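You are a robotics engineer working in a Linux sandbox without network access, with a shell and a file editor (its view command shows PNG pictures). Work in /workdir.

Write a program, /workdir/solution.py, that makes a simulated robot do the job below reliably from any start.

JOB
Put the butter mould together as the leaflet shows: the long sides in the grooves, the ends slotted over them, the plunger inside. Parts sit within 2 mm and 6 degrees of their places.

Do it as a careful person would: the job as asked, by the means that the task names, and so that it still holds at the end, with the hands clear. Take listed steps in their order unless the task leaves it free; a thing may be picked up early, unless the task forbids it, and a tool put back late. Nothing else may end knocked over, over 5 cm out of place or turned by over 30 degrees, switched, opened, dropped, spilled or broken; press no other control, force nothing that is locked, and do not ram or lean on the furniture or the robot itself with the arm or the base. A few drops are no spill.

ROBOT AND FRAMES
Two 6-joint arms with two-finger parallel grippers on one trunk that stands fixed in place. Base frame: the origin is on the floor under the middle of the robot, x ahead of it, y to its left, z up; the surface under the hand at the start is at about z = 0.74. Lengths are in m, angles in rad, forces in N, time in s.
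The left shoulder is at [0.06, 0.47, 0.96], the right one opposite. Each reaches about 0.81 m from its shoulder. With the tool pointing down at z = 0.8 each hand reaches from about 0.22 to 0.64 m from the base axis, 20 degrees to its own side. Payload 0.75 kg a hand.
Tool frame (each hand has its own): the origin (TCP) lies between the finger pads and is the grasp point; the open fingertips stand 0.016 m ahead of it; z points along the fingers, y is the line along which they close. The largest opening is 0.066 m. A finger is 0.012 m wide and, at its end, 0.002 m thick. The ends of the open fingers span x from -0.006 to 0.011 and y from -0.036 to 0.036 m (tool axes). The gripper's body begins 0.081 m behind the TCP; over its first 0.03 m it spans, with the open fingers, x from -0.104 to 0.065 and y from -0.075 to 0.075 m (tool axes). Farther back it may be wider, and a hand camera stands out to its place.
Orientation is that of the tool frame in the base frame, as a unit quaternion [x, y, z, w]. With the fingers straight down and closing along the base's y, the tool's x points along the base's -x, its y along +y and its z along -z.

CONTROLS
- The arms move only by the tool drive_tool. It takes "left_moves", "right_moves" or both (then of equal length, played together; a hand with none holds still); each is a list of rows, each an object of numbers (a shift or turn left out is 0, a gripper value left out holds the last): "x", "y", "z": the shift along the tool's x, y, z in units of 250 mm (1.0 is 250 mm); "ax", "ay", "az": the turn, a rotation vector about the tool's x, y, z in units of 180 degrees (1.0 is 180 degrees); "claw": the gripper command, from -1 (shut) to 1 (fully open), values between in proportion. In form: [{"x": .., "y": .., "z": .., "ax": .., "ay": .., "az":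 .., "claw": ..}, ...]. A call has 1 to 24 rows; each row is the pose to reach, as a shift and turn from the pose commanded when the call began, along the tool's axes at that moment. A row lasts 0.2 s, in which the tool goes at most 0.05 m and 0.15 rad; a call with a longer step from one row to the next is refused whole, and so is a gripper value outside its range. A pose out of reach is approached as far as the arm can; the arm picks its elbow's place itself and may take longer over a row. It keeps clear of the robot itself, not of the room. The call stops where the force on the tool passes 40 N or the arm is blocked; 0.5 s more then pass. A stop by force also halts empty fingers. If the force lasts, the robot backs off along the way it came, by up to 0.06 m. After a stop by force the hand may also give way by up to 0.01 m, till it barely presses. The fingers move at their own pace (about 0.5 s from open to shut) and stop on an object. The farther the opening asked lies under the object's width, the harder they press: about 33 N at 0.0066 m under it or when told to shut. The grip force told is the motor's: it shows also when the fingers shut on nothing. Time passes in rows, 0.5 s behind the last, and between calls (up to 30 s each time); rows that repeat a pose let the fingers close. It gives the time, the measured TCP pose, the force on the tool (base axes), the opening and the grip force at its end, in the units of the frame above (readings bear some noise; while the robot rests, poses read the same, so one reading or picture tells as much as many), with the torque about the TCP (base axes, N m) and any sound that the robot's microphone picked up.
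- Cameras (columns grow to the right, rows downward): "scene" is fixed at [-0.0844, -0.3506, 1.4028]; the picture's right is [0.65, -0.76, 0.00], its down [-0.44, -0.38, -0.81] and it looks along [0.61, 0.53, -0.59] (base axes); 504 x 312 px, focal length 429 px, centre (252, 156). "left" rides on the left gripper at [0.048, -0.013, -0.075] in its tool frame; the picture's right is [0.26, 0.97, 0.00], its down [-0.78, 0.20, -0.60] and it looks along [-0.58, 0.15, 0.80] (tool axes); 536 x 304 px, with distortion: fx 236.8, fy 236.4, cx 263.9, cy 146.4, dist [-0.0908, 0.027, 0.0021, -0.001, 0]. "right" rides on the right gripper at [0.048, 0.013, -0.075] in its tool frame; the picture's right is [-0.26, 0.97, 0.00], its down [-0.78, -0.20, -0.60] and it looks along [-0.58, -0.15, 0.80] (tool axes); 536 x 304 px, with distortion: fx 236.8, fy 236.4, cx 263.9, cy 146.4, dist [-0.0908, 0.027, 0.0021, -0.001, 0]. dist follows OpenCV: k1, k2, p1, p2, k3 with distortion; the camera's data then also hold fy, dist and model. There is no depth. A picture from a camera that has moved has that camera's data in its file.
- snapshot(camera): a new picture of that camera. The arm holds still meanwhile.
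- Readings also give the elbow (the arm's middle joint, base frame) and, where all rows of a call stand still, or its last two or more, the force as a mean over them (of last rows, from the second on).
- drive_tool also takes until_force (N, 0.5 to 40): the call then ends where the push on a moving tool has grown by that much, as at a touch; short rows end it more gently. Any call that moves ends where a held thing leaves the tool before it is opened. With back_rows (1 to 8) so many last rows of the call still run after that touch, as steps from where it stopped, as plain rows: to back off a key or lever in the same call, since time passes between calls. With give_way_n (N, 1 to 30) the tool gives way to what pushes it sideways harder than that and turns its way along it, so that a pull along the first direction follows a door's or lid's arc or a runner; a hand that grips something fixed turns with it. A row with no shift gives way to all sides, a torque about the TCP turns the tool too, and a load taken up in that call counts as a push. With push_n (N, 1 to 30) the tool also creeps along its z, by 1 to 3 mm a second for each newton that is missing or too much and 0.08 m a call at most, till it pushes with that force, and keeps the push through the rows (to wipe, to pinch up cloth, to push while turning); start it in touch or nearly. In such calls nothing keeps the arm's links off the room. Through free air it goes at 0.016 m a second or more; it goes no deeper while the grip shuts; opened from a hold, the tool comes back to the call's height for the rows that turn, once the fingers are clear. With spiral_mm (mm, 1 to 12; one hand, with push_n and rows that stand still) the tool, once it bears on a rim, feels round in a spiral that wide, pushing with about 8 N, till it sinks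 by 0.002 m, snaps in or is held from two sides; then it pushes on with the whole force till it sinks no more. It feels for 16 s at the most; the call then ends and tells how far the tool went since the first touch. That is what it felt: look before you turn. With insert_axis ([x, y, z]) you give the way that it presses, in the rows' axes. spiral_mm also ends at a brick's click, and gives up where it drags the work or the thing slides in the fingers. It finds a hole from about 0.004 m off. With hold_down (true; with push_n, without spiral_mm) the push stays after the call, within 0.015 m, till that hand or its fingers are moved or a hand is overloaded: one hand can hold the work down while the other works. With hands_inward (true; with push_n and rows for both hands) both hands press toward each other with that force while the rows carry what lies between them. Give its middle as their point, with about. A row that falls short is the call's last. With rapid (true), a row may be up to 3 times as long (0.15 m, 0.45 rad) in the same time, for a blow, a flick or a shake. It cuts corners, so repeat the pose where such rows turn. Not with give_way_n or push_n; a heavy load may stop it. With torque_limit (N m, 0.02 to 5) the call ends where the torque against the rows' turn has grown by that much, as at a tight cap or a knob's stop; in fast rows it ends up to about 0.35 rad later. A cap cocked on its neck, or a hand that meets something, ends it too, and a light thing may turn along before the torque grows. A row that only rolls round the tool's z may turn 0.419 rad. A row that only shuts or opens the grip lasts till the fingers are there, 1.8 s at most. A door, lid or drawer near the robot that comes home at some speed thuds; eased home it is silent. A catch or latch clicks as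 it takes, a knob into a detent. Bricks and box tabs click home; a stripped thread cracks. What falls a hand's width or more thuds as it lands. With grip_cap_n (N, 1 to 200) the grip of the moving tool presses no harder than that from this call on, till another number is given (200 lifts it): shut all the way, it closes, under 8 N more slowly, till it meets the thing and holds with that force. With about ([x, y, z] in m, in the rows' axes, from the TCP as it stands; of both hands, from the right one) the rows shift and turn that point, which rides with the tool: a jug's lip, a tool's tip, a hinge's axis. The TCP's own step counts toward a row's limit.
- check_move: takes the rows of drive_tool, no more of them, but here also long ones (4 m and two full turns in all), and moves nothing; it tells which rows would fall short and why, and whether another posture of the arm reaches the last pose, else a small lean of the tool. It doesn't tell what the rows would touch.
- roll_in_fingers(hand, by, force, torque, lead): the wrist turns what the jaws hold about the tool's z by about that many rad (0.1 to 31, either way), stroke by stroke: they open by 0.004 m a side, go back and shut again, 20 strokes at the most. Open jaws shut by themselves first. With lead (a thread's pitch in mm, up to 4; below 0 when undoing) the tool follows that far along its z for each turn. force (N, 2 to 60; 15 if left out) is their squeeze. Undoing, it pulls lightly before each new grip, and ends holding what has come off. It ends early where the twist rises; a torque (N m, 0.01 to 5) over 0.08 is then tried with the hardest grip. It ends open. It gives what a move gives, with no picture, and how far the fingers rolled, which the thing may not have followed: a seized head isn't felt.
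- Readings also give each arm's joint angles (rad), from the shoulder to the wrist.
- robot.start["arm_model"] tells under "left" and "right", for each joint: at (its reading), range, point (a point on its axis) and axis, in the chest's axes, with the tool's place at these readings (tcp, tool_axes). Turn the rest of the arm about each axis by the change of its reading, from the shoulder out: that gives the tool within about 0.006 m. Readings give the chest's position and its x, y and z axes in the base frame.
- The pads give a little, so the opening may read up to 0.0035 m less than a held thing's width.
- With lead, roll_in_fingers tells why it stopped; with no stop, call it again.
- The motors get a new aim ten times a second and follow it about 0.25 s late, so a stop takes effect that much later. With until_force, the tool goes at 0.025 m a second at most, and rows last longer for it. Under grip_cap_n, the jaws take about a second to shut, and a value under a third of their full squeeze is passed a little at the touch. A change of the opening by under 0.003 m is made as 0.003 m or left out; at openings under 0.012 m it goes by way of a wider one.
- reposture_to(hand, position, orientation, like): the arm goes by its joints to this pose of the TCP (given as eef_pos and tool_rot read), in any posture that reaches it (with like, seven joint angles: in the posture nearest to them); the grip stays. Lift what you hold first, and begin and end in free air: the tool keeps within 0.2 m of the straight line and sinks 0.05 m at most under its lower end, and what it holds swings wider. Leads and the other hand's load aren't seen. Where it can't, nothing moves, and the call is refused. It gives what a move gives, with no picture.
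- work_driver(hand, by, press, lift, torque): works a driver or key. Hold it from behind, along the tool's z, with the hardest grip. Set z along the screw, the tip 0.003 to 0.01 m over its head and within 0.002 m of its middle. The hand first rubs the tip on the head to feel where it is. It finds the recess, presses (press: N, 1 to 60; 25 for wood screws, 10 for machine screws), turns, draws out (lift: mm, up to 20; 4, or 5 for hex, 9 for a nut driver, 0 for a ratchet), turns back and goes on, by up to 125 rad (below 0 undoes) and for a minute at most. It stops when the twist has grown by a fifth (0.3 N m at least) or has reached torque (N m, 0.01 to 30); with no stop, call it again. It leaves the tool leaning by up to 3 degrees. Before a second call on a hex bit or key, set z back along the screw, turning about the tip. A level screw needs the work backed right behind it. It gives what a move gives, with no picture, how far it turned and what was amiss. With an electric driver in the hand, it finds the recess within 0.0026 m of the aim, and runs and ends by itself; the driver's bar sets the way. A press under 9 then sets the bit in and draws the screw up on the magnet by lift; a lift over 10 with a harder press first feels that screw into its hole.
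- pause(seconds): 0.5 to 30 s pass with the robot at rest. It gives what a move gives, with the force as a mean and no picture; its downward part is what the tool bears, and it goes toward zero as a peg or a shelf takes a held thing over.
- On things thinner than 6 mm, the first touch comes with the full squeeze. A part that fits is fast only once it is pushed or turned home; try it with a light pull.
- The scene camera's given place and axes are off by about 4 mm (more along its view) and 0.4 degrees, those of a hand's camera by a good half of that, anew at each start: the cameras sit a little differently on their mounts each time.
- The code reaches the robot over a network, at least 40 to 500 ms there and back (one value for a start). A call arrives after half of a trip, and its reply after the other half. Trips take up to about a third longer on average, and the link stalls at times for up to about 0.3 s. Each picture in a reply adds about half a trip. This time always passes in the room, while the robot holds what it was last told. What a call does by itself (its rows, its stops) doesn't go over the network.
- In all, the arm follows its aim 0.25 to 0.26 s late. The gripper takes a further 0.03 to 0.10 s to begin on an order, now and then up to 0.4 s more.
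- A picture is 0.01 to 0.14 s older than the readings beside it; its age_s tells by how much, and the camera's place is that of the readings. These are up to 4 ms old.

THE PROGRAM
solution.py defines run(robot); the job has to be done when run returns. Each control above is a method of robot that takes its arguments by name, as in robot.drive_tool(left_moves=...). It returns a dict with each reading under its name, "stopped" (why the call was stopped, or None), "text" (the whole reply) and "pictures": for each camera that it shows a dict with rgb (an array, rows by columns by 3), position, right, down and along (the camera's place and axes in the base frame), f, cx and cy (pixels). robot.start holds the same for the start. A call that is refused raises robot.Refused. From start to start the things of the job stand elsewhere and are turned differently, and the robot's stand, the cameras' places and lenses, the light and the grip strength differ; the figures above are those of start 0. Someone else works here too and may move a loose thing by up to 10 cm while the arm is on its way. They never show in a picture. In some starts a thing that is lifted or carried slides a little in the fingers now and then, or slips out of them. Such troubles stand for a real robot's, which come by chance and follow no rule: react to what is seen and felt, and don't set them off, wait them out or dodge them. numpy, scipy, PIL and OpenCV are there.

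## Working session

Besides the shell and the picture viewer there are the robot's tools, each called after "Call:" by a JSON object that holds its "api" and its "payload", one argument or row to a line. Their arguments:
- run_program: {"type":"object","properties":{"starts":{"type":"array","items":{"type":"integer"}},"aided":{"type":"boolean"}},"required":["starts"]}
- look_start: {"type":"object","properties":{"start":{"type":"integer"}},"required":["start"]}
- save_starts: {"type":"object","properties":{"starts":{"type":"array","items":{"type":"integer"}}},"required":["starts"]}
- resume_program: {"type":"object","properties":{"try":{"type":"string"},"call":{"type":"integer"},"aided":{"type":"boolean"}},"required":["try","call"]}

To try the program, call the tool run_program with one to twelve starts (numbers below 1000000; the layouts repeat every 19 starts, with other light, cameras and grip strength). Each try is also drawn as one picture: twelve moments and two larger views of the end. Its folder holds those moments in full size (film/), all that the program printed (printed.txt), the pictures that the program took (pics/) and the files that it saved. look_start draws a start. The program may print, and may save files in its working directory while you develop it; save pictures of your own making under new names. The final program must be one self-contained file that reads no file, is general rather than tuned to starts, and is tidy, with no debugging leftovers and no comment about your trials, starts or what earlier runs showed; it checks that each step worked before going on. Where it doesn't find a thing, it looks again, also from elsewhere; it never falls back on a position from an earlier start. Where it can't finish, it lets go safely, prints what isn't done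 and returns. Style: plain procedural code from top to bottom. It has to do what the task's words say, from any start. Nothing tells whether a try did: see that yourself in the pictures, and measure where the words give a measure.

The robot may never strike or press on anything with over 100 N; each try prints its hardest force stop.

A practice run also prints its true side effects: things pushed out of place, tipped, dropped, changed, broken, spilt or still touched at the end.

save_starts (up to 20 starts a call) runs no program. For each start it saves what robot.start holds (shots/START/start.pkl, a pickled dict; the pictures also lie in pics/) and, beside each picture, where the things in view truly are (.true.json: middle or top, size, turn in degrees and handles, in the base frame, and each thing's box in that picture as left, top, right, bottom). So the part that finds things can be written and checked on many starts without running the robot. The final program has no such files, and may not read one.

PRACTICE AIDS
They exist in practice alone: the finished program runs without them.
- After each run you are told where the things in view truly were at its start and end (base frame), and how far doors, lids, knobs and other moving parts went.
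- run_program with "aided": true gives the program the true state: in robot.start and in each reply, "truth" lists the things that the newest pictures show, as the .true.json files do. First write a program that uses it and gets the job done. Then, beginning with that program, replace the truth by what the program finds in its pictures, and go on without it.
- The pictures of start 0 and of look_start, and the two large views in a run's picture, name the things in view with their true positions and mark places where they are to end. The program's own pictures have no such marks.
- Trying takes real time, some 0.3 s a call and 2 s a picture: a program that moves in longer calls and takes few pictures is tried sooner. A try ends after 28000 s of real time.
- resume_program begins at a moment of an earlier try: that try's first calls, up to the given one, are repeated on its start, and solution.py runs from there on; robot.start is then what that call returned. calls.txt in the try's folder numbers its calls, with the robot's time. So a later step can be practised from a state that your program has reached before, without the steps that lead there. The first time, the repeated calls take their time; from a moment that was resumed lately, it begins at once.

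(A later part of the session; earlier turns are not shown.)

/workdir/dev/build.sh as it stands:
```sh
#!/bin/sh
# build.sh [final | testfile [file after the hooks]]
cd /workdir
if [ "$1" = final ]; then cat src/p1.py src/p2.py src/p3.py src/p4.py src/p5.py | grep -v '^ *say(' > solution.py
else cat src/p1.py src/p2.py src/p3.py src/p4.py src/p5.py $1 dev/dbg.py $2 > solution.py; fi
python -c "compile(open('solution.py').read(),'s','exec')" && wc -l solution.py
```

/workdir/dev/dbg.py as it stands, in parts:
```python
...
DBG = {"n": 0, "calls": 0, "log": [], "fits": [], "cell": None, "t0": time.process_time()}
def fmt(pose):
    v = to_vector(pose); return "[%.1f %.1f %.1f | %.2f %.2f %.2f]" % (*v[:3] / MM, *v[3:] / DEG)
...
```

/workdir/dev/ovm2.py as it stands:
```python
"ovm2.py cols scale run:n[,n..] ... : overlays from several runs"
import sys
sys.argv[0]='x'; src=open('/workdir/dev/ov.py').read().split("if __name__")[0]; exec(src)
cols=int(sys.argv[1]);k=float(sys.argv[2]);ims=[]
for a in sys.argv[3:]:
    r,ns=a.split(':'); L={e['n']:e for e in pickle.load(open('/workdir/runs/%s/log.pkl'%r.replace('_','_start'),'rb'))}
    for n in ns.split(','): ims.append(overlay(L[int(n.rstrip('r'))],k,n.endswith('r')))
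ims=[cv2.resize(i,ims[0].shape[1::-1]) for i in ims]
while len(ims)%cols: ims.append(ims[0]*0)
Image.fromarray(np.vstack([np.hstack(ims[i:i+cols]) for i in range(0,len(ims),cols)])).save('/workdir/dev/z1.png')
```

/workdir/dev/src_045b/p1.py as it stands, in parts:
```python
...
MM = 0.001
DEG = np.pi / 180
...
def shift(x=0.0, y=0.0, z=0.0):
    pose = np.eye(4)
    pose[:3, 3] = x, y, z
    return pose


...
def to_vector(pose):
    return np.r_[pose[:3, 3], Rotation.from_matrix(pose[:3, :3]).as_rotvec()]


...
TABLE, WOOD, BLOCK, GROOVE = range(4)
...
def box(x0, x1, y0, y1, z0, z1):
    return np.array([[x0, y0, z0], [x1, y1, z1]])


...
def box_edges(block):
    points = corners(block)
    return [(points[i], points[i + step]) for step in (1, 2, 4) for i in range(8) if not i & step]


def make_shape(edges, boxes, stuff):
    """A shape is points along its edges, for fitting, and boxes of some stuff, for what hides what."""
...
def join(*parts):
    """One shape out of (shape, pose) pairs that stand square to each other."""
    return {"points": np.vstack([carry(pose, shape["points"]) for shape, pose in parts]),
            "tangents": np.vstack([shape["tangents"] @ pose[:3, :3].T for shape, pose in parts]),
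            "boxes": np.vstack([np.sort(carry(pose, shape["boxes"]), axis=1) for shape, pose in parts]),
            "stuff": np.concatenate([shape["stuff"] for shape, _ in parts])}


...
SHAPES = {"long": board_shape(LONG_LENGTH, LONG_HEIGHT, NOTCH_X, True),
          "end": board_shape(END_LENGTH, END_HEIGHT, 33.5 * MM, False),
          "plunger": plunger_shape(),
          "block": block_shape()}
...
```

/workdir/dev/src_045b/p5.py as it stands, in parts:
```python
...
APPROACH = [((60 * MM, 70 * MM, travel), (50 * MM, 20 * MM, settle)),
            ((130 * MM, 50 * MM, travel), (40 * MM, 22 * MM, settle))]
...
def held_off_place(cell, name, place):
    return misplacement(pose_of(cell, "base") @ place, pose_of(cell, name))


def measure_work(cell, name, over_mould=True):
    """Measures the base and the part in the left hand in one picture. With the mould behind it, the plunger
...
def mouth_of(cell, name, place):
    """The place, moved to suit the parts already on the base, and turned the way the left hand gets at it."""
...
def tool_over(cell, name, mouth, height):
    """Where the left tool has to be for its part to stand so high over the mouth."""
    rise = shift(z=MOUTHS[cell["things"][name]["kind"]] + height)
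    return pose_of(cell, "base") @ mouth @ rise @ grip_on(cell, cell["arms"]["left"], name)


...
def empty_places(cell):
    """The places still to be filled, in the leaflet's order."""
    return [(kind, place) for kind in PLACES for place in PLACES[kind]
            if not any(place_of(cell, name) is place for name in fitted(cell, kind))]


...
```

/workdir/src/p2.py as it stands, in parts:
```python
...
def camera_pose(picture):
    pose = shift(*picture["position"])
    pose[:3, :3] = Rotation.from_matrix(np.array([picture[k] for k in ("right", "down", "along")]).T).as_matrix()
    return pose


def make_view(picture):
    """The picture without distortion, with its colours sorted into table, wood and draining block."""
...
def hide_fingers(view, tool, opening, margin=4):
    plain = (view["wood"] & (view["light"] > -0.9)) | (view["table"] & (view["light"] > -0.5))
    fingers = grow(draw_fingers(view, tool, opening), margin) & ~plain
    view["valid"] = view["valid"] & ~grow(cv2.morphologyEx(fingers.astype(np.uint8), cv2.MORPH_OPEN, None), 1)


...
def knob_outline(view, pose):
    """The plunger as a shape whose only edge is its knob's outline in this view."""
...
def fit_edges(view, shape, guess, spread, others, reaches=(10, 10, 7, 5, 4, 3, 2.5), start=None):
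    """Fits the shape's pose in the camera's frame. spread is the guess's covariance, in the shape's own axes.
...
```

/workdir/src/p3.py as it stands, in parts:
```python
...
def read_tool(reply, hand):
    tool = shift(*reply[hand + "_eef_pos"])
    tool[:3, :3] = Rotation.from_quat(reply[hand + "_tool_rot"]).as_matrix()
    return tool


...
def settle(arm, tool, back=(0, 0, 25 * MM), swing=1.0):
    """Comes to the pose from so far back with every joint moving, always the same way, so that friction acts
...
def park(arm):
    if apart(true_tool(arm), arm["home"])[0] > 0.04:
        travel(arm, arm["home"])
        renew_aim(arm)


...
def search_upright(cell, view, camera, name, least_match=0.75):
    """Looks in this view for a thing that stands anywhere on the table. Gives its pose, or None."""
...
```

```bash
cd /workdir; awk '/INJECTED drop of plunger/{f=1} f' runs/049_start311/dbg.txt | grep -v "CHECKPOINT\|VIEW\|INSPECT\|sight.*base" | cut -c1-160 | head -50; python dev/ovm2.py 3 1 049_311:159,161,166,167,168 049_306:108
```

```text
c459 p152 TROUBLE the left arm was stopped: INJECTED drop of plunger
c476 p156 SEARCH plunger  e0.96 s69 [413.6 244.1 766.7 | 45.77 113.28 92.04] true-est [7. 2. 3.] tilt 101  10s
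c478 p157 SEARCH plunger hint e0.99 s105 [413.3 243.4 767.2 | 45.51 113.13 91.83] true-est [7. 2. 3.] tilt 101  8s
c478 p157 NOTE found plunger [413.3 243.4 767.2 | 45.51 113.13 91.83]
c486 p160 sight left plunger ok fits 1 m0.94 s98 z0.2 moved [0.3 0.1 -0.7 | 0.46 0.09 0.36]
c486 p160 GRIP plunger left [-0.0 13.0 36.0 | 69.28 69.28 -69.28] at [412.7 243.1 767.5 | 46.03 113.60 91.69]
c488 p161 sight left plunger ok fits 1 m0.94 s76 z2.6 moved [-8.2 16.9 -1.8 | -1.82 0.51 1.84]
c488 p161 TROUBLE the plunger has moved
c505 p165 sight left plunger ok fits 1 m0.96 s96 z2.3 moved [5.9 -15.5 1.3 | 1.73 -0.63 -2.05]
c505 p165 GRIP plunger left [-0.0 13.0 36.0 | 69.28 69.28 -69.28] at [414.2 242.0 769.1 | 45.84 113.45 91.57]
c507 p166 sight left plunger ok fits 1 m0.94 s75 z1.4 moved [-3.3 8.3 -0.8 | -1.02 0.78 2.75]
c509 p167 sight left plunger ok fits 2 m0.91 s114 z4.9 moved [-3.2 1.1 -0.8 | -0.57 -0.04 -1.46]
c511 p168 sight left plunger ok fits 1 m0.90 s117 z1.9 moved [-0.5 0.5 -0.2 | -0.19 0.07 0.24]
c511 p168 TROUBLE the plunger has moved
c528 p172 SEARCH plunger  e0.97 s76 [412.7 243.4 767.2 | 45.87 113.24 92.21] true-est [8. 2. 3.] tilt 101  7s
c530 p173 SEARCH plunger hint e0.99 s105 [412.7 243.5 767.3 | 45.61 113.41 91.93] true-est [8. 2. 3.] tilt 101  8s
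c530 p173 NOTE found plunger [412.7 243.5 767.3 | 45.61 113.41 91.93]
c538 p176 sight left plunger ok fits 1 m0.94 s100 z0.1 moved [-0.1 0.2 -0.6 | 0.40 -0.19 0.02]
c538 p176 GRIP plunger left [-0.0 13.0 36.0 | 69.28 69.28 -69.28] at [412.4 243.1 767.6 | 45.91 113.66 91.47]
c540 p177 sight left plunger ok fits 1 m0.96 s58 z1.9 moved [-5.6 11.8 -0.8 | -1.44 0.80 3.34]
c540 p177 TROUBLE the plunger has moved
c557 p181 SEARCH plunger  e0.96 s74 [412.7 243.6 767.1 | 45.77 113.39 92.04] true-est [8. 2. 3.] tilt 101  5s
c559 p182 SEARCH plunger hint e0.99 s106 [412.9 243.4 767.3 | 45.46 113.13 91.75] true-est [8. 2. 3.] tilt 101  8s
c559 p182 NOTE found plunger [412.9 243.4 767.3 | 45.46 113.13 91.75]
c567 p185 SEARCH plunger  e0.96 s74 [412.7 243.2 766.8 | 46.00 113.51 91.90] true-est [8. 2. 3.] tilt 101  6s
c569 p186 SEARCH plunger hint e0.99 s105 [412.8 243.3 767.1 | 45.65 113.43 92.05] true-est [8. 2. 3.] tilt 101  8s
c569 p186 NOTE found plunger [412.8 243.3 767.1 | 45.65 113.43 92.05]
c571 p187 sight left plunger ok fits 1 m0.93 s100 z0.1 moved [-0.1 -0.1 -0.5 | 0.30 -0.20 0.13]
c571 p187 GRIP plunger left [-0.0 13.0 36.0 | 69.28 69.28 -69.28] at [412.5 242.9 767.1 | 46.04 113.56 91.72]
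c573 p188 sight left plunger ok fits 1 m0.99 s58 z2.3 moved [-6.6 14.2 -1.1 | -1.47 0.76 3.43]
c573 p188 TROUBLE the plunger has moved
c590 p192 SEARCH plunger  e0.97 s75 [413.1 243.5 766.7 | 46.01 113.40 92.11] true-est [8. 2. 3.] tilt 101  6s
c592 p193 SEARCH plunger hint e0.99 s106 [412.9 243.2 767.3 | 45.57 113.25 91.93] true-est [8. 2. 3.] tilt 101  8s
c592 p193 NOTE found plunger [412.9 243.2 767.3 | 45.57 113.25 91.93]
c600 p196 sight left plunger ok fits 1 m0.96 s102 z0.1 moved [0.1 -0.1 -0.4 | 0.45 -0.08 0.21]
c600 p196 GRIP plunger left [-0.0 13.0 36.0 | 69.28 69.28 -69.28] at [412.5 243.0 767.3 | 46.03 113.60 91.60]
c602 p197 sight left plunger ok fits 1 m0.93 s81 z1.3 moved [-3.8 7.9 -0.5 | -0.81 0.62 1.91]
c604 p198 sight left plunger ok fits 2 m0.92 s106 z4.5 moved [-3.4 2.2 -1.1 | -0.59 0.04 -0.98]
c604 p198 TROUBLE the plunger has moved
c621 p202 SEARCH plunger  e0.96 s75 [412.7 243.4 766.8 | 45.80 113.37 92.19] true-est [8. 2. 3.] tilt 101  7s
c623 p203 SEARCH plunger hint e0.99 s106 [412.9 243.5 767.3 | 45.60 113.37 91.98] true-est [8. 2. 3.] tilt 101  8s
c623 p203 NOTE found plunger [412.9 243.5 767.3 | 45.60 113.37 91.98]
c631 p206 sight left plunger ok fits 1 m0.93 s96 z0.1 moved [0.2 -0.2 -0.7 | 0.35 -0.17 -0.12]
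c631 p206 GRIP plunger left [-0.0 13.0 36.0 | 69.28 69.28 -69.28] at [412.3 243.2 767.3 | 45.72 113.60 91.49]
c633 p207 sight left plunger ok fits 1 m0.94 s81 z1.3 moved [-4.1 7.9 -0.8 | -0.76 0.66 2.35]
c635 p208 sight left plunger ok fits 2 m0.84 s110 z2.6 moved [-0.7 -1.9 -0.2 | -0.01 0.05 -0.68]
c637 p209 sight left plunger ok fits 2 m0.83 s115 z0.9 moved [-0.1 0.1 0.0 | -0.07 0.03 0.08]
c639 p210 sight left plunger ok fits 2 m0.84 s110 z0.6 moved [-0.0 0.1 -0.0 | -0.01 0.02 0.10]
c644 p211 part plunger ok e0.68 s121 moved [-0.3 -0.6 -0.3 | -0.16 -0.58 -0.69] true-est [ 8.  2. -4.] tilt 100
c654 p213 sight right plunger ok fits 2 m0.84 s22 z1.5 moved [0.1 -5.1 3.3 | 0.10 1.32 -4.56]
```

View /workdir/dev/z1.png

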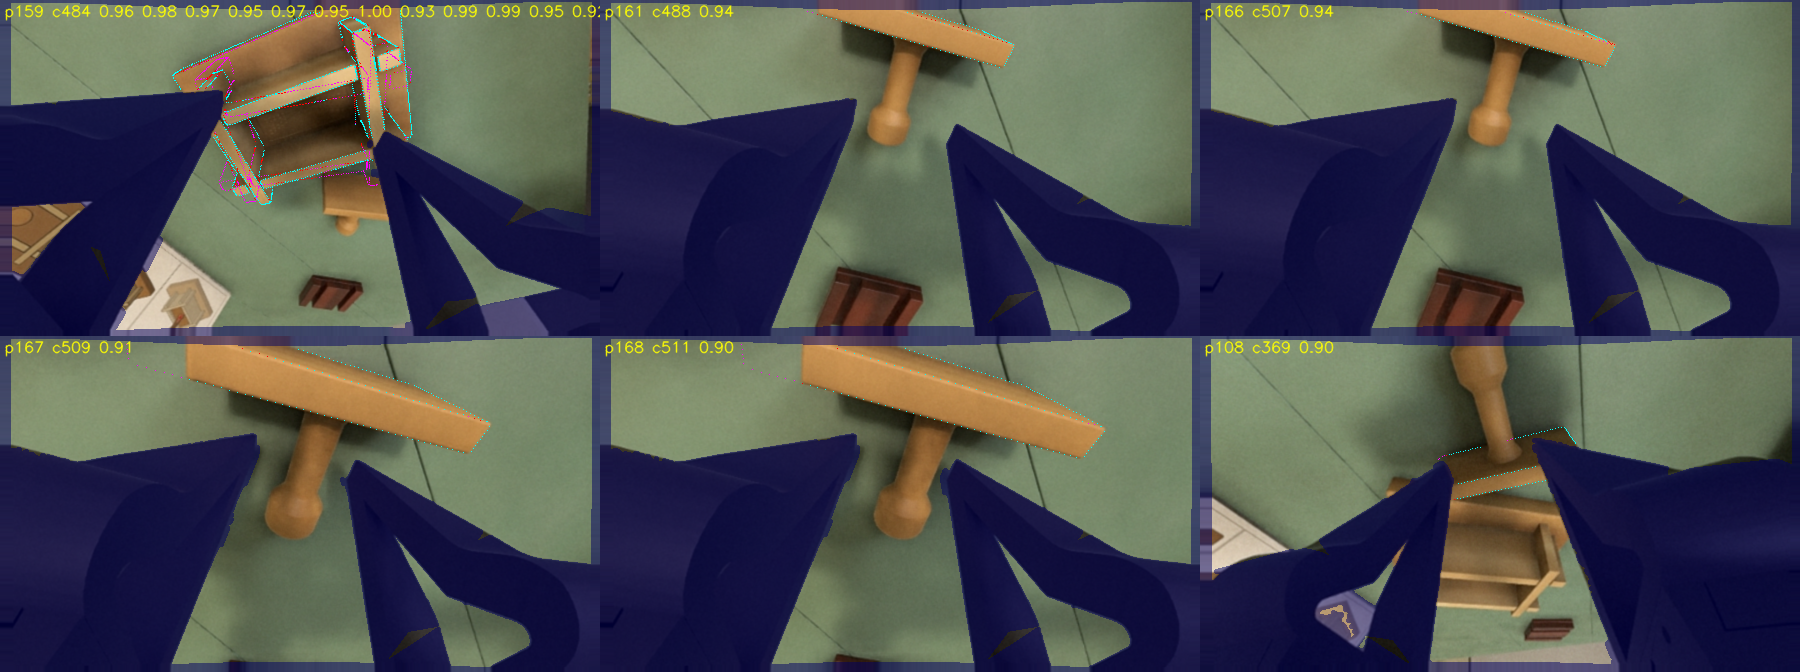

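```bash
cd /workdir; cat > dev/t_plate.py <<'E'
import pickle,sys
exec(''.join(open('src/p%d.py'%i).read() for i in (1,2,3,4,5)))
np.set_printoptions(linewidth=200,suppress=True,precision=2)
def pshape(t,l=99,w=55):
    plate=box(-l/2*MM,l/2*MM,-w/2*MM,w/2*MM,0,t*MM); b=SHAPES['plunger']['boxes'].copy(); b[0]=plate
    return make_shape(box_edges(plate),b,[WOOD]*len(b))
def with_knob(view,shape,pose):
    k=knob_outline(view,pose)
    return dict(shape,points=np.vstack([shape['points'],k['points']]),tangents=np.vstack([shape['tangents'],k['tangents']]))
for run,ns in (('311',(160,161,166,167,168,177,188,210)),('306',(108,113,114)),('310',(109,110,111,112,115,116,117))):
    L={e['n']:e for e in pickle.load(open('runs/049_start%s/log.pkl'%run,'rb')) if e['n'] in ns}
    for n in ns:
        e=L[n]; v=make_view(e['picture']); hide_fingers(v,*e['fingers'])
        F=[f for f in e['fits'] if len(f['shape']['boxes'])==7]
        if not F: continue
        f=F[0]; out=[]
        for t,kn in ((10,0),(11,0),(12,0),(10,1),(11,1),(12,1)):
            s=pshape(t); s=with_knob(v,s,f['guess']) if kn else s
            g=fit_edges(v,s,f['guess'],f['spread'],f['others'])
            out.append('%.2f/%3.0f %-19s'%(g['match'],g['support'],np.round(to_vector(inv(f['guess'])@g['pose'])[:3]/MM,1)))
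        print(run,n,'|'.join(out))
    del L
E
python dev/t_plate.py
```

```text
311 160 0.94/ 98 [ 0.3  0.1 -0.8]   |0.96/101 [ 0.2 -0.3 -1.2]   |0.98/101 [-0.1 -1.  -1.5]   |0.96/105 [ 0.4  0.5 -1. ]   |0.96/105 [ 0.1 -0.3 -1.2]   |0.98/105 [-0.1 -0.9 -1.5]   
311 161 0.94/ 76 [-9.7 18.3 -1.6]   |0.95/ 81 [-5.5  9.4 -1.2]   |0.97/ 81 [-0.9 -0.4 -0.6]   |0.91/ 73 [-8.1 15.1 -1.3]   |0.95/ 94 [-1.   0.2 -0.2]   |0.97/ 84 [-1.1  0.1 -0.7]   
311 166 0.94/ 75 [-3.9  8.9 -0.7]   |0.93/ 79 [-1.8  4.2 -0.8]   |0.98/ 62 [ 1.5 -2.5 -0.6]   |0.91/ 74 [-4.8 10.7 -0.9]   |0.94/ 92 [ 1.1 -1.6 -0.2]   |0.99/ 67 [ 1.1 -1.8 -0.7]   
311 167 0.83/111 [-0.4 -5.1 -0.4]   |0.94/129 [  4.8 -11.1   0.2]|0.86/109 [  4.8 -11.2  -0.3]|0.81/113 [-0.5 -5.  -0.4]   |0.91/132 [  4.8 -11.1   0.2]|0.91/121 [  4.9 -11.2  -0.3]
311 168 0.90/117 [-0.8  0.2 -0.5]   |0.88/119 [ 3.1 -4.2 -0.1]   |0.85/112 [  8.8 -10.1   0.6]|0.87/117 [-0.8  0.2 -0.5]   |0.86/121 [ 3.1 -4.2 -0.1]   |0.81/111 [  8.6 -10.    0.6]
311 177 0.96/ 58 [-6.5 12.8 -0.7]   |0.98/ 65 [-4.3  7.9 -0.8]   |0.99/ 66 [-0.9  0.7 -0.6]   |0.93/ 58 [-9.4 18.3 -1.3]   |0.95/ 90 [-0.7  0.7 -0. ]   |0.99/ 68 [-0.6  0.2 -0.6]   
311 188 0.99/ 58 [-7.6 15.4 -1. ]   |0.99/ 65 [-4.7  8.9 -1. ]   |1.00/ 98 [-3.1  5.4 -1.3]   |0.93/ 81 [-1.1  2.5  0.2]   |0.94/ 85 [-0.7  1.2 -0.3]   |1.00/ 70 [-0.6  0.6 -0.8]   
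311 210 0.84/110 [-0.   0.2 -0.2]   |0.93/127 [ 5.4 -5.4  0.3]   |0.47/ 65 [ 4.7 -4.7 -0.6]   |0.82/111 [ 0.   0.2 -0.2]   |0.91/128 [ 5.4 -5.4  0.3]   |0.47/ 66 [ 4.8 -4.8 -0.5]   
306 108 0.90/ 66 [ 2.  15.   6.1]   |0.97/ 70 [0.1 6.2 0.8]      |0.97/ 72 [-1.4 -0.4 -3.4]   |0.90/ 61 [-1.3  0.9 -1.5]   |0.97/ 75 [-1.1  1.5 -1.7]   |0.97/ 75 [-1.   0.7 -2.8]   
306 113 0.86/ 66 [3.7 5.3 3. ]      |0.91/ 69 [ 1.6 -5.5 -3.2]   |0.99/ 72 [  0.6 -10.8  -6.6]|0.90/ 61 [ 0.4 -9.4 -4.7]   |0.97/ 75 [ 0.7 -9.1 -5. ]   |0.97/ 75 [  0.6 -10.7  -6.5]
306 114 0.82/ 33 [-0.1 -5.8  2.8]   |0.67/ 29 [ -0.2 -10.4  -1.7]|0.78/ 34 [ -0.1 -11.4  -3.3]|0.79/ 41 [-4.3 -6.8  2.3]   |0.78/ 40 [-3.3 -6.1  2. ]   |0.72/ 38 [-4.8 -5.1  2. ]   
310 109 0.99/113 [-0.2  0.8  0.3]   |0.98/113 [1.2 0.1 1.1]      |0.97/101 [ 2.3 -0.4  1.6]   |0.98/118 [-0.1  0.7  0.4]   |0.98/118 [1.2 0.1 1.1]      |0.96/104 [ 2.2 -0.3  1.5]   
310 110 0.82/ 71 [-3.7  1.7 -0.2]   |1.00/ 87 [ 1.   0.3 -0.1]   |0.95/ 69 [ 4.9 -0.9 -0.1]   |0.81/ 72 [-2.4  1.3 -0.1]   |0.97/ 90 [ 0.9  0.4 -0.1]   |0.94/ 70 [ 1.3  0.1 -0.6]   
310 111 0.92/103 [ 0.2 -0.2 -0.1]   |1.00/114 [ 3.7 -0.8  0.3]   |0.95/103 [ 7.4 -1.4  0.9]   |0.90/107 [ 0.2 -0.3 -0.1]   |0.97/118 [ 3.6 -0.8  0.3]   |0.92/106 [ 7.2 -1.5  0.8]   
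310 112 0.92/114 [ 0.  -0.2 -0.2]   |0.99/127 [ 2.8 -0.5  0.1]   |0.84/ 90 [ 3.2 -0.5 -0.2]   |0.90/120 [ 0.1 -0.2 -0.2]   |0.91/127 [ 2.3 -0.5  0. ]   |0.85/ 97 [ 3.2 -0.5 -0.2]   
310 115 0.75/ 66 [ 8.1 -6.  -0.8]   |0.76/ 67 [ 8.2 -6.1 -1.9]   |0.75/ 64 [ 8.2 -6.  -2.4]   |0.75/ 72 [ 8.2 -6.  -0.9]   |0.76/ 73 [ 8.3 -6.1 -1.9]   |0.76/ 72 [ 8.3 -6.  -2.7]   
310 116 0.81/ 53 [0.9 0.1 0.5]      |0.81/ 52 [ 0.9  0.1 -0.4]   |0.79/ 52 [ 0.9  0.1 -1.3]   |0.81/ 58 [0.9 0.  0.4]      |0.81/ 58 [ 0.9  0.1 -0.4]   |0.81/ 58 [ 0.9  0.1 -1.3]   
310 117 0.35/ 21 [ 0.5 -0.2  0.6]   |0.29/ 18 [ 0.2 -0.1  0.1]   |0.31/ 19 [-0.1 -0.1 -0.3]   |0.41/ 29 [ 0.6 -0.2  0.3]   |0.41/ 29 [ 0.4 -0.1 -0.2]   |0.36/ 26 [-0.1 -0.1 -0.2]   
```

```bash
cd /workdir; awk '/TROUBLE the long 2/{exit} {print}' runs/049_start304/dbg.txt | grep "HOVER\|END\|SEAT\|part\|GRIP" | cut -c1-150 | head -90;  awk '/TROUBLE the long 2/{f=1} f' runs/049_start304/dbg.txt | grep "END\|SEAT\|INSPECT\|GRIP\|SLID" | cut -c1-150 | head -40
```

```text
c9 p3 part long 2 ok e0.90 s124 moved [0.1 0.1 0.2 | 0.12 -0.05 -0.01] true-est [-0.  8.  0.] tilt 0
c9 p3 GRIP long 2 left [-20.0 0.0 42.0 | 0.00 180.00 0.00] at [438.2 539.2 748.0 | 0.01 -0.00 -18.70]
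c18 p7 part long 2 ok e0.92 s116 moved [-0.3 0.6 0.6 | -0.03 -0.01 -0.40] true-est [-2.  8.  0.] tilt 0
c20 p8 part long 2 ok e0.93 s98 moved [0.0 0.0 -0.0 | -0.04 -0.10 0.05] true-est [-2.  8.  0.] tilt 0
c22 p9 part long 2 ok e0.90 s88 moved [0.0 0.1 -0.0 | -0.03 -0.04 0.06] true-est [-3.  9.  0.] tilt 1
c24 p10 part long 2 ok e0.88 s77 moved [-0.0 0.2 0.0 | 0.01 -0.04 0.04] true-est [-4.  9.  1.] tilt 1
c24 p10 HOVER 0 [-2.1   0.43  6.83  0.17  0.25 -0.17]
c28 p11 part long 2 ok e0.91 s95 moved [-0.0 0.1 -0.0 | -0.02 -0.04 0.13] true-est [-4.  8.  1.] tilt 1
c28 p11 HOVER 3 [-1.12  0.99  9.26  0.15  0.08 -0.38]
c30 p12 part long 2 ok e0.92 s94 moved [0.0 0.1 -0.0 | -0.04 -0.06 0.15] true-est [-4.  8.  2.] tilt 1
c30 p12 HOVER 4 [-0.25  1.44  9.45  0.25 -0.06 -0.14]
c32 p13 part long 2 ok e0.92 s96 moved [0.0 0.2 -0.0 | 0.04 -0.04 0.16] true-est [-4.  9.  1.] tilt 2
c32 p13 HOVER 5 [-0.37  0.5   9.75 -0.13  0.12 -0.35]
c36 p14 part long 2 ok e0.89 s74 moved [-0.0 0.2 0.1 | -0.01 -0.13 0.07] true-est [-4.  9.  2.] tilt 2
c36 p14 END [-0.48 -0.32  5.31 -0.3   0.07 -0.35]
c36 p14 SEAT long 2 5.4
c38 p15 part long 2 ok e0.90 s98 moved [0.0 0.1 0.1 | -0.01 -0.14 0.08] true-est [-4. 10.  1.] tilt 2
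c40 p16 part long 2 ok e0.89 s94 moved [-0.0 0.1 0.1 | -0.04 -0.14 0.13] true-est [-4.  9.  1.] tilt 1
c40 p16 HOVER 0 [-0.86  3.1   9.6   0.28  0.09 -0.3 ]
c45 p17 part long 2 ok e0.88 s93 moved [-0.0 0.2 0.1 | 0.03 -0.11 0.19] true-est [-4.  9.  1.] tilt 2
c45 p17 HOVER 4 [-0.85  0.46  9.82 -0.12  0.11 -0.34]
c49 p18 part long 2 ok e0.90 s77 moved [0.0 0.2 0.2 | 0.06 -0.21 0.15] true-est [-4.  9.  1.] tilt 2
c49 p18 END [-0.45 -0.18  6.51 -0.38  0.07 -0.39]
c49 p18 SEAT long 2 6.6
c51 p19 part long 2 ok e0.90 s90 moved [0.0 0.2 0.2 | 0.04 -0.21 0.10] true-est [-4.  9.  2.] tilt 2
c53 p20 part long 2 ok e0.88 s94 moved [0.0 0.1 0.2 | -0.00 -0.22 0.19] true-est [-4.  9.  1.] tilt 1
c53 p20 HOVER 0 [-0.16  2.61 11.09  0.13 -0.17 -0.02]
c55 p21 part long 2 ok e0.91 s97 moved [0.0 0.2 0.2 | 0.05 -0.20 0.19] true-est [-4. 10.  1.] tilt 1
c55 p21 HOVER 1 [-0.77  1.29  9.93  0.34 -0.1  -0.2 ]
c57 p22 part long 2 ok e0.87 s76 moved [0.0 0.3 0.2 | 0.11 -0.20 0.18] true-est [-4.  9.  1.] tilt 1
c57 p22 HOVER 2 [-0.22  0.38  7.16  0.01  0.02  0.02]
c62 p23 part long 2 SLID(0.72/60) e0.88 s66 moved [1.7 0.1 1.4 | 0.08 -3.03 -0.02] true-est [-4.  9.  3.] tilt 3
c62 p23 END [ 0.4  -0.12  2.41 -0.06 -3.12 -0.09]
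c62 p23 SEAT long 2 6.5
c64 p24 part long 2 ok e0.91 s90 moved [-0.0 0.1 -0.1 | 0.08 -0.01 -0.06] true-est [-4. 10.  1.] tilt 1
c66 p25 part long 2 ok e0.91 s91 moved [0.0 0.2 -0.0 | 0.11 -0.01 0.01] true-est [-5. 10.  1.] tilt 1
c66 p25 HOVER 0 [ 0.96  1.4  10.62  0.28 -0.02  0.07]
c68 p26 part long 2 ok e0.90 s87 moved [0.0 0.2 -0.1 | 0.14 -0.00 0.05] true-est [-5. 10.  1.] tilt 1
c68 p26 HOVER 1 [-1.08  1.03  8.84  0.07 -0.01 -0.09]
c70 p27 part long 2 ok e0.89 s84 moved [0.0 0.2 -0.1 | 0.12 0.01 0.07] true-est [-4. 10.  1.] tilt 1
c70 p27 HOVER 2 [-0.73  0.79 10.08  0.13 -0.05 -0.31]
c72 p28 part long 2 ok e0.89 s92 moved [-0.0 0.2 -0.1 | 0.07 0.01 0.13] true-est [-4. 10.  1.] tilt 1
c72 p28 HOVER 3 [-1.01  1.58 10.79  0.03  0.12 -0.31]
c75 p29 part long 2 ok e0.90 s73 moved [0.0 0.2 -0.1 | 0.09 0.02 0.15] true-est [-5. 11.  1.] tilt 1
c75 p29 HOVER 5 [-1.15  0.79  9.62  0.17  0.12  0.03]
c80 p30 part long 2 ok e0.88 s87 moved [0.0 0.3 -0.1 | 0.12 0.00 0.22] true-est [-4. 11.  1.] tilt 1
c80 p30 HOVER 9 [-0.28  1.25 11.02  0.14  0.22 -0.11]
c82 p31 part long 2 ok e0.88 s90 moved [0.0 0.3 -0.1 | 0.16 0.01 0.22] true-est [-5. 10.  1.] tilt 1
c82 p31 HOVER 10 [-0.85  0.97 10.3   0.12  0.14 -0.05]
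c84 p32 part long 2 ok e0.87 s88 moved [-0.0 0.2 -0.1 | 0.08 0.03 0.22] true-est [-5. 10.  1.] tilt 1
c84 p32 HOVER 11 [-1.72  1.6   9.5  -0.01 -0.13 -0.13]
c88 p33 part long 2 ok e0.83 s65 moved [0.1 0.1 0.2 | -0.01 -0.17 0.20] true-est [-5. 10.  1.] tilt 1
c88 p33 END [-0.7   1.79  5.88  0.02 -0.15 -0.08]
c88 p33 SEAT long 2 6.1
c90 p34 part long 2 ok e0.84 s88 moved [0.0 0.2 0.2 | 0.08 -0.19 0.20] true-est [-5. 10.  1.] tilt 2
c92 p35 part long 2 ok e0.86 s86 moved [0.0 0.2 0.2 | 0.08 -0.18 0.20] true-est [-5. 11.  1.] tilt 1
c92 p35 HOVER 0 [-1.34  1.11  9.03 -0.    0.12 -0.17]
c94 p36 part long 2 ok e0.89 s89 moved [0.0 0.2 0.2 | 0.06 -0.17 0.21] true-est [-5. 10.  1.] tilt 1
c94 p36 HOVER 1 [-0.14  1.13  8.88  0.2   0.2  -0.14]
c97 p37 part long 2 ok e0.87 s89 moved [0.1 0.2 0.2 | 0.04 -0.17 0.26] true-est [-5. 10.  2.] tilt 1
c97 p37 HOVER 3 [-0.19  1.68  9.4  -0.   -0.02 -0.21]
c99 p38 part long 2 ok e0.86 s74 moved [0.1 0.3 0.2 | 0.10 -0.17 0.26] true-est [-5. 10.  2.] tilt 1
c99 p38 HOVER 4 [-0.54  0.55  9.31  0.08 -0.2  -0.07]
c101 p39 part long 2 ok e0.87 s89 moved [0.1 0.2 0.2 | 0.05 -0.18 0.27] true-est [-4. 10.  1.] tilt 1
c101 p39 HOVER 5 [-1.29  1.66  9.63  0.04  0.09  0.  ]
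c106 p40 part long 2 ok e0.86 s89 moved [0.1 0.2 0.2 | 0.09 -0.16 0.30] true-est [-5. 10.  1.] tilt 1
c106 p40 HOVER 9 [-1.22  1.28 10.13  0.09  0.11  0.06]
c112 p41 part long 2 ok e0.85 s70 moved [0.1 0.2 0.2 | -0.02 -0.18 0.31] true-est [-5. 10.  1.] tilt 1
c112 p41 END [ 0.54  1.04  5.8  -0.04 -0.13  0.1 ]
c112 p41 SEAT long 2 6.0
c114 p42 part long 2 ok e0.85 s92 moved [0.1 0.2 0.2 | 0.09 -0.18 0.29] true-est [-5. 10.  1.] tilt 1
c116 p43 part long 2 ok e0.86 s88 moved [0.1 0.2 0.2 | 0.07 -0.18 0.30] true-est [-5. 10.  1.] tilt 1
c116 p43 HOVER 0 [-0.37  3.39 11.63  0.17 -0.16 -0.05]
c118 p44 part long 2 ok e0.85 s89 moved [0.1 0.2 0.2 | 0.06 -0.17 0.30] true-est [-5. 10.  1.] tilt 2
c118 p44 HOVER 1 [ 0.03  0.9   8.89 -0.26 -0.01 -0.28]
c122 p45 part long 2 ok e0.87 s90 moved [0.1 0.2 0.2 | 0.05 -0.17 0.31] true-est [-4. 10.  2.] tilt 1
c122 p45 HOVER 4 [-0.71  1.44  8.29  0.2  -0.03 -0.07]
c124 p46 part long 2 ok e0.87 s91 moved [0.1 0.2 0.2 | 0.06 -0.17 0.31] true-est [-5. 10.  1.] tilt 2
c124 p46 HOVER 5 [ 0.21  0.86  8.04 -0.18  0.05 -0.05]
c126 p47 part long 2 ok e0.88 s90 moved [0.1 0.2 0.2 | 0.03 -0.16 0.28] true-est [-5. 10.  1.] tilt 1
c126 p47 HOVER 6 [-0.63  2.09  9.22  0.17  0.02 -0.24]
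c128 p48 part long 2 ok e0.87 s85 moved [0.1 0.2 0.2 | 0.04 -0.16 0.31] true-est [-4. 10.  1.] tilt 1
c128 p48 HOVER 7 [-1.29  1.3   9.8   0.17  0.2  -0.31]
c130 p49 part long 2 ok e0.87 s87 moved [0.0 0.2 0.2 | 0.03 -0.14 0.30] true-est [-5. 10.  2.] tilt 1
c130 p49 HOVER 8 [-0.89  1.53 10.48  0.13  0.11  0.06]
c132 p50 part long 2 ok e0.86 s89 moved [0.1 0.2 0.2 | 0.03 -0.15 0.30] true-est [-4. 10.  2.] tilt 1
c132 p50 HOVER 9 [-1.28  1.06 10.36  0.05 -0.05 -0.07]
c134 p51 part long 2 ok e0.86 s88 moved [0.1 0.2 0.2 | 0.02 -0.15 0.29] true-est [-5. 11.  2.] tilt 1
c134 p51 HOVER 10 [-0.99  1.09  9.35  0.16  0.    0.02]
c136 p52 part long 2 ok e0.84 s67 moved [0.1 0.3 0.2 | 0.04 -0.14 0.26] true-est [-5. 10.  1.] tilt 2
c214 p79 part long 2 SLID(0.53/49) e0.86 s54 moved [1.1 0.0 1.6 | -0.41 -2.34 0.25] true-est [-5. 10.  3.] tilt 4
c214 p79 END [ 1.14  0.52  2.72 -0.37 -2.81 -0.14]
c214 p79 SEAT long 2 6.4
c242 p91 END [-0.7   0.67  6.14  0.01 -0.03  0.08]
c242 p91 SEAT long 2 6.2
c260 p98 END [ 0.12  0.29  6.12 -0.46  0.08  0.02]
c260 p98 SEAT long 2 6.2
c289 p110 END [-1.38 -0.01 -0.39 -0.19  0.2  -0.13]
c289 p110 SEAT long 2 -0.1
c297 p112 INSPECT long 2 [ 0.54  0.23 -0.05 -0.58  0.13 -0.14] top 0.1 TRUE [-1.4  0.4  0. ] tilt 0
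c299 p113 GRIP long 1 left [-20.0 0.0 42.0 | 0.00 180.00 0.00] at [460.6 592.2 748.0 | 0.01 0.00 -18.57]
c334 p127 END [ 0.84  1.69  7.05  0.29 -0.12 -0.06]
c334 p127 SEAT long 1 7.2
c359 p136 END [ 0.37  0.61  8.88 -0.13  0.19 -0.15]
c359 p136 SEAT long 1 9.1
c384 p145 END [ 0.91  4.4   9.46  0.43 -0.04 -0.27]
c384 p145 SEAT long 1 9.5
c410 p154 END [-0.81  0.63 -0.28 -0.2  -0.05  0.34]
c410 p154 SEAT long 1 -0.2
c418 p156 INSPECT long 1 [-0.24 -0.28  0.37  0.42  0.29 -0.08] top 0.8 TRUE [-1.3  0.4  0. ] tilt 0
c418 p156 INSPECT long 2 [-0.28 -0.3   0.67 -0.18  0.1  -0.07] top 0.8 TRUE [-1.4  0.4  0. ] tilt 0
c422 p157 GRIP end 2 right [0.0 0.0 34.6 | 0.00 180.00 0.00] at [522.6 -182.8 748.0 | -0.00 -0.00 19.18]
c440 p162 GRIP end 2 left [0.0 0.0 34.6 | 0.00 180.00 0.00] at [340.8 -26.6 740.0 | -0.00 -0.00 22.79]
c473 p172 GRIP end 2 left [0.0 0.0 34.6 | 180.00 0.00 0.00] at [456.8 107.9 786.1 | -10.67 -38.12 146.16]
c501 p182 INSPECT long 1 [-0.26  0.03  0.44  0.22  0.16  0.05] top 0.6 TRUE [-1.3  0.4  0. ] tilt 0
c501 p182 INSPECT long 2 [-0.37 -0.66  0.79 -0.19  0.14 -0.04] top 1.0 TRUE [-0.9 -0.5  0. ] tilt 0
c503 p183 GRIP end 2 left [0.0 0.0 34.6 | 180.00 0.00 0.00] at [357.7 451.2 740.0 | -0.00 -0.00 175.80]
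c555 p201 END [-0.56 -0.18 -0.27 -0.57 -0.11  0.11]
c555 p201 SEAT end 2 -0.2
c563 p203 INSPECT long 1 [-0.45 -0.22 -0.15  0.32  0.28  0.01] top 0.2 TRUE [-0.8 -0.5  0. ] tilt 0
c563 p203 INSPECT long 2 [-0.72 -0.7  -0.06 -0.05  0.27 -0.02] top 0.3 TRUE [-0.9 -0.5  0. ] tilt 0
c563 p203 INSPECT end 2 [-0.8   0.02 -0.06  0.14 -0.13  0.09] top 0.1 TRUE [-0.8  0.8 -0.3] tilt 0
c567 p204 GRIP end 1 right [0.0 0.0 34.6 | 0.00 180.00 0.00] at [503.6 -129.1 748.0 | -0.00 -0.00 18.32]
c589 p211 GRIP end 1 left [0.0 0.0 34.6 | 0.00 180.00 0.00] at [342.6 -25.6 740.0 | -0.00 -0.00 22.87]
c629 p224 INSPECT long 1 [-0.55 -0.2  -0.22  0.5   0.24 -0.02] top 0.1 TRUE [ 0.1 -0.   0. ] tilt 0
c629 p224 INSPECT long 2 [-0.9  -0.66 -0.13 -0.1   0.29 -0.08] top 0.3 TRUE [-0.1  0.   0. ] tilt 0
c629 p224 INSPECT end 2 [-0.65  0.13  0.04  0.22 -0.11  0.04] top 0.1 TRUE [ 0.1 -0.9 -0.3] tilt 0
c633 p225 GRIP end 1 right [17.0 18.0 26.3 | 90.00 0.00 0.00] at [253.0 56.1 744.1 | 6.95 -122.91 -123.49]
c659 p231 INSPECT long 1 [-0.6  -0.18 -0.    0.43  0.14  0.04] top 0.2 TRUE [ 0.1 -0.   0. ] tilt 0
c659 p231 INSPECT long 2 [-0.93 -0.67  0.06 -0.13  0.2  -0.04] top 0.3 TRUE [-0.1  0.   0. ] tilt 0
```

```bash
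cd /workdir
sed -n '/^c64 /,/^c90 /p' runs/049_start304/dbg.txt | grep -v " part " | cut -c1-150; tail -2 runs/049_start304/dbg.txt; sed -n 64,70p runs/049_start304/calls.txt | cut -c1-300; for d in runs/04[59]_*; do echo $d $(grep SEAT $d/dbg.txt | awk '{printf "%s%s:%s ", substr($4,1,1),($4=="plunger"?"":$5),$NF}'); done
```

```text
c64 p24 sight left base ok fits 1 m1.00 s190 z0.6 moved [-0.3 -0.1 0.0 | 0.00 -0.00 -0.01]
c66 p25 sight left base ok fits 1 m0.98 s183 z1.2 moved [0.1 -0.1 0.0 | 0.00 -0.00 -0.03]
c66 p25 HOVER 0 [ 0.96  1.4  10.62  0.28 -0.02  0.07]
c68 p26 sight left base ok fits 1 m0.98 s169 z0.3 moved [-0.0 0.0 -0.0 | -0.00 -0.00 0.02]
c68 p26 HOVER 1 [-1.08  1.03  8.84  0.07 -0.01 -0.09]
c70 p27 sight left base ok fits 1 m1.00 s174 z0.5 moved [0.0 -0.0 0.0 | 0.00 -0.00 0.01]
c70 p27 HOVER 2 [-0.73  0.79 10.08  0.13 -0.05 -0.31]
c72 p28 sight left base ok fits 1 m1.00 s185 z0.3 moved [-0.0 -0.0 0.0 | 0.00 -0.00 0.00]
c72 p28 HOVER 3 [-1.01  1.58 10.79  0.03  0.12 -0.31]
c75 p29 sight left base ok fits 1 m0.97 s160 z0.6 moved [-0.0 -0.0 0.0 | 0.00 -0.00 0.02]
c75 p29 HOVER 5 [-1.15  0.79  9.62  0.17  0.12  0.03]
c80 p30 sight left base ok fits 1 m0.99 s184 z0.3 moved [-0.0 0.0 -0.0 | -0.00 -0.00 0.00]
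c80 p30 HOVER 9 [-0.28  1.25 11.02  0.14  0.22 -0.11]
c82 p31 sight left base ok fits 1 m1.00 s172 z0.3 moved [-0.0 -0.0 0.0 | 0.00 -0.00 0.01]
c82 p31 HOVER 10 [-0.85  0.97 10.3   0.12  0.14 -0.05]
c84 p32 sight left base ok fits 1 m1.00 s180 z0.6 moved [0.0 -0.0 0.0 | -0.00 0.00 -0.01]
c84 p32 HOVER 11 [-1.72  1.6   9.5  -0.01 -0.13 -0.13]
c85 p32 DOWN 5.5 [-0.29 -0.03  6.53 -0.1  -0.11  0.02] [ 0.86 -0.8 ]
c86 p32 DOWN 1.5 [-0.25  0.62  6.06  0.   -0.16  0.02] [ 0.86 -0.8 ]
c88 p33 sight left base ok fits 1 m0.99 s180 z0.3 moved [-0.1 0.4 -0.0 | 0.00 -0.00 0.03]
c88 p33 END [-0.7   1.79  5.88  0.02 -0.15 -0.08]
c88 p33 SEAT long 2 6.1
c90 p34 sight left base ok fits 1 m1.00 s189 z0.8 moved [-0.1 -0.3 0.0 | 0.00 -0.00 -0.03]
c849 p284 left offsets [-0.2  -0.19  0.38 -1.92 -1.51 -0.07] mount [-0.92 -0.63  3.17  0.1   0.07  0.21]
c849 p284 right offsets [-1.69 -0.55  0.84  3.12  2.31  2.64] mount [-0.22 -0.88 -0.54  0.04  0.05  0.07]
64 110.8 s snapshot
65 114.2 s drive_tool
66 114.3 s snapshot
67 117.9 s drive_tool
68 118.0 s snapshot
69 121.5 s drive_tool
70 121.6 s snapshot
runs/045_start300 l2:-0.9 l1:6.7 l1:5.3 l1:6.1 l1:7.1 l1:0.3 e2:1.0 e1:0.5 p:-0.1
runs/045_start301 l2:6.7 l2:0.4 l1:2.0
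runs/045_start302 l1:-0.1 l2:6.9 l2:7.2 l2:7.9 l2:7.1 l2:1.1 e2:25.1 e2:26.1 e2:27.3 e1:0.4 p:-0.5
runs/045_start303 l2:0.0 l1:-0.1 e2:23.8 e1:0.0 p:49.3 p:0.7
runs/045_start304 l2:5.6 l2:5.9 l2:6.1 l2:5.7 l2:6.0 l2:5.9 l2:6.0 l2:5.3 l2:5.5 l2:-1.0 l1:1.0 l2:6.1 l2:-1.1 e2:0.7 e1:0.2 p:0.3
runs/045_start305 l2:6.7 l2:-0.3 l1:-0.2 e2:0.2 e1:0.4 p:1.1
runs/045_start306 l2:-0.0 l1:0.4
runs/045_start307 l1:6.5 l1:-1.1 l2:8.0 l2:3.4 l2:0.9
runs/049_start301 l2:0.6 l1:0.0
runs/049_start304 l2:5.4 l2:6.6 l2:6.5 l2:6.1 l2:6.0 l2:5.9 l2:5.0 l2:5.7 l2:6.4 l2:6.2 l2:6.2 l2:-0.1 l1:7.2 l1:9.1 l1:9.5 l1:-0.2 e2:-0.2 e1:-0.6 p:-0.3
runs/049_start306 l2:0.1 l1:0.3 e2:0.8 e1:-0.3 p:1.2
runs/049_start307 l1:6.2 l1:-1.2 l2:9.5 l2:3.6 l2:7.2 l2:0.6 l1:4.8 l1:-0.8 e2:25.8 e2:-0.4 e1:0.3 p:0.7
runs/049_start308 l2:0.3 l1:0.7 e2:0.6 e1:-1.0 p:0.9
runs/049_start309 l1:5.0 l1:-1.1 l2:8.7 l2:0.7 e2:25.5 e1:-1.5 p:0.7
runs/049_start310 l2:-0.3 l1:4.6 l1:-0.1 e2:26.5 e1:-0.4
runs/049_start311 l1:0.3 l2:7.2 l2:0.4 e2:25.1 e2:27.3 e1:26.1 e1:26.9 p:0.7
```

```bash
cd /workdir; grep CHECKPOINT runs/049_start304/dbg.txt | head -5; cat dev/r2.py; cat > dev/r3.py <<'E'


def STEP(cell):
    name="long 2"; arm=cell["arms"]["left"]; place=empty_places(cell)[0][1]; mouth=mouth_of(cell,name,place); U=np.repeat([MM,DEG],3)
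    park(cell["arms"]["right"])
    for back, height, go in APPROACH[False]:
        tool = tool_over(cell, name, mouth, height); go(arm, shift(*back * tool[:2, 0]) @ tool); measure_work(cell, name, back < 0.1)
    print("mount", fmt(arm["mount"]))
    for i in range(8):
        settle(arm, tool_over(cell, name, mouth, 6 * MM)); j=arm["joints"].copy(); a=held_off_place(cell,name,mouth)/U; r=DBG["reply"]
        e=arm["errors"].copy()
        measure_work(cell,name); r2=DBG["reply"]
        print(i,"before",a,"after",held_off_place(cell,name,mouth)/U,"\n   dj",(arm["joints"]-j)*1000,"miss",arm["miss"]*1000,"derr",(arm["errors"]-e)[:12]*1000)
        print("   ",r["left_eef_pos"],r["left_tool_rot"],r2.get("left_eef_pos"),r2.get("left_tool_rot"), fmt(inv(read_tool(r,"left"))@camera_pose(r2["pictures"]["left"])))
    cell["things"][name]["on"]="base"
RESUME=("049_start304",18); RETRIES=1
def withdraw(cell): pass
E
dev/build.sh "" dev/r3.py
```

```text
c7 p2 CHECKPOINT inspect
c7 p2 CHECKPOINT fetch long 2
c7 p2 CHECKPOINT take long 2
c18 p7 CHECKPOINT fit_in long 2
c175 p66 CHECKPOINT recover


def resume_at(*_):
    def run(robot):
        cell, args = restore(robot, "041_start203", 297); DBG["calls"] = 265
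        for arm in cell["arms"].values():
            arm["joints"] = arm["goal"] = arm["aim"] = joints_for(arm["hand"], read_tool(robot.start, arm["hand"]))
        base = cell["things"]["base"]; yaw = yaw_of(base["pose"])
        base["pose"] = on_table(0.437, 0.134, yaw + wrap(108 * DEG - yaw, np.pi))
        for arm in cell["arms"].values(): arm["anchor"] = None
        recover(cell)
        done = persist(cell, assemble, 5); print("done", done)
        persist(cell, withdraw, 2)
    return run
RESUME = ()
2090 solution.py
```

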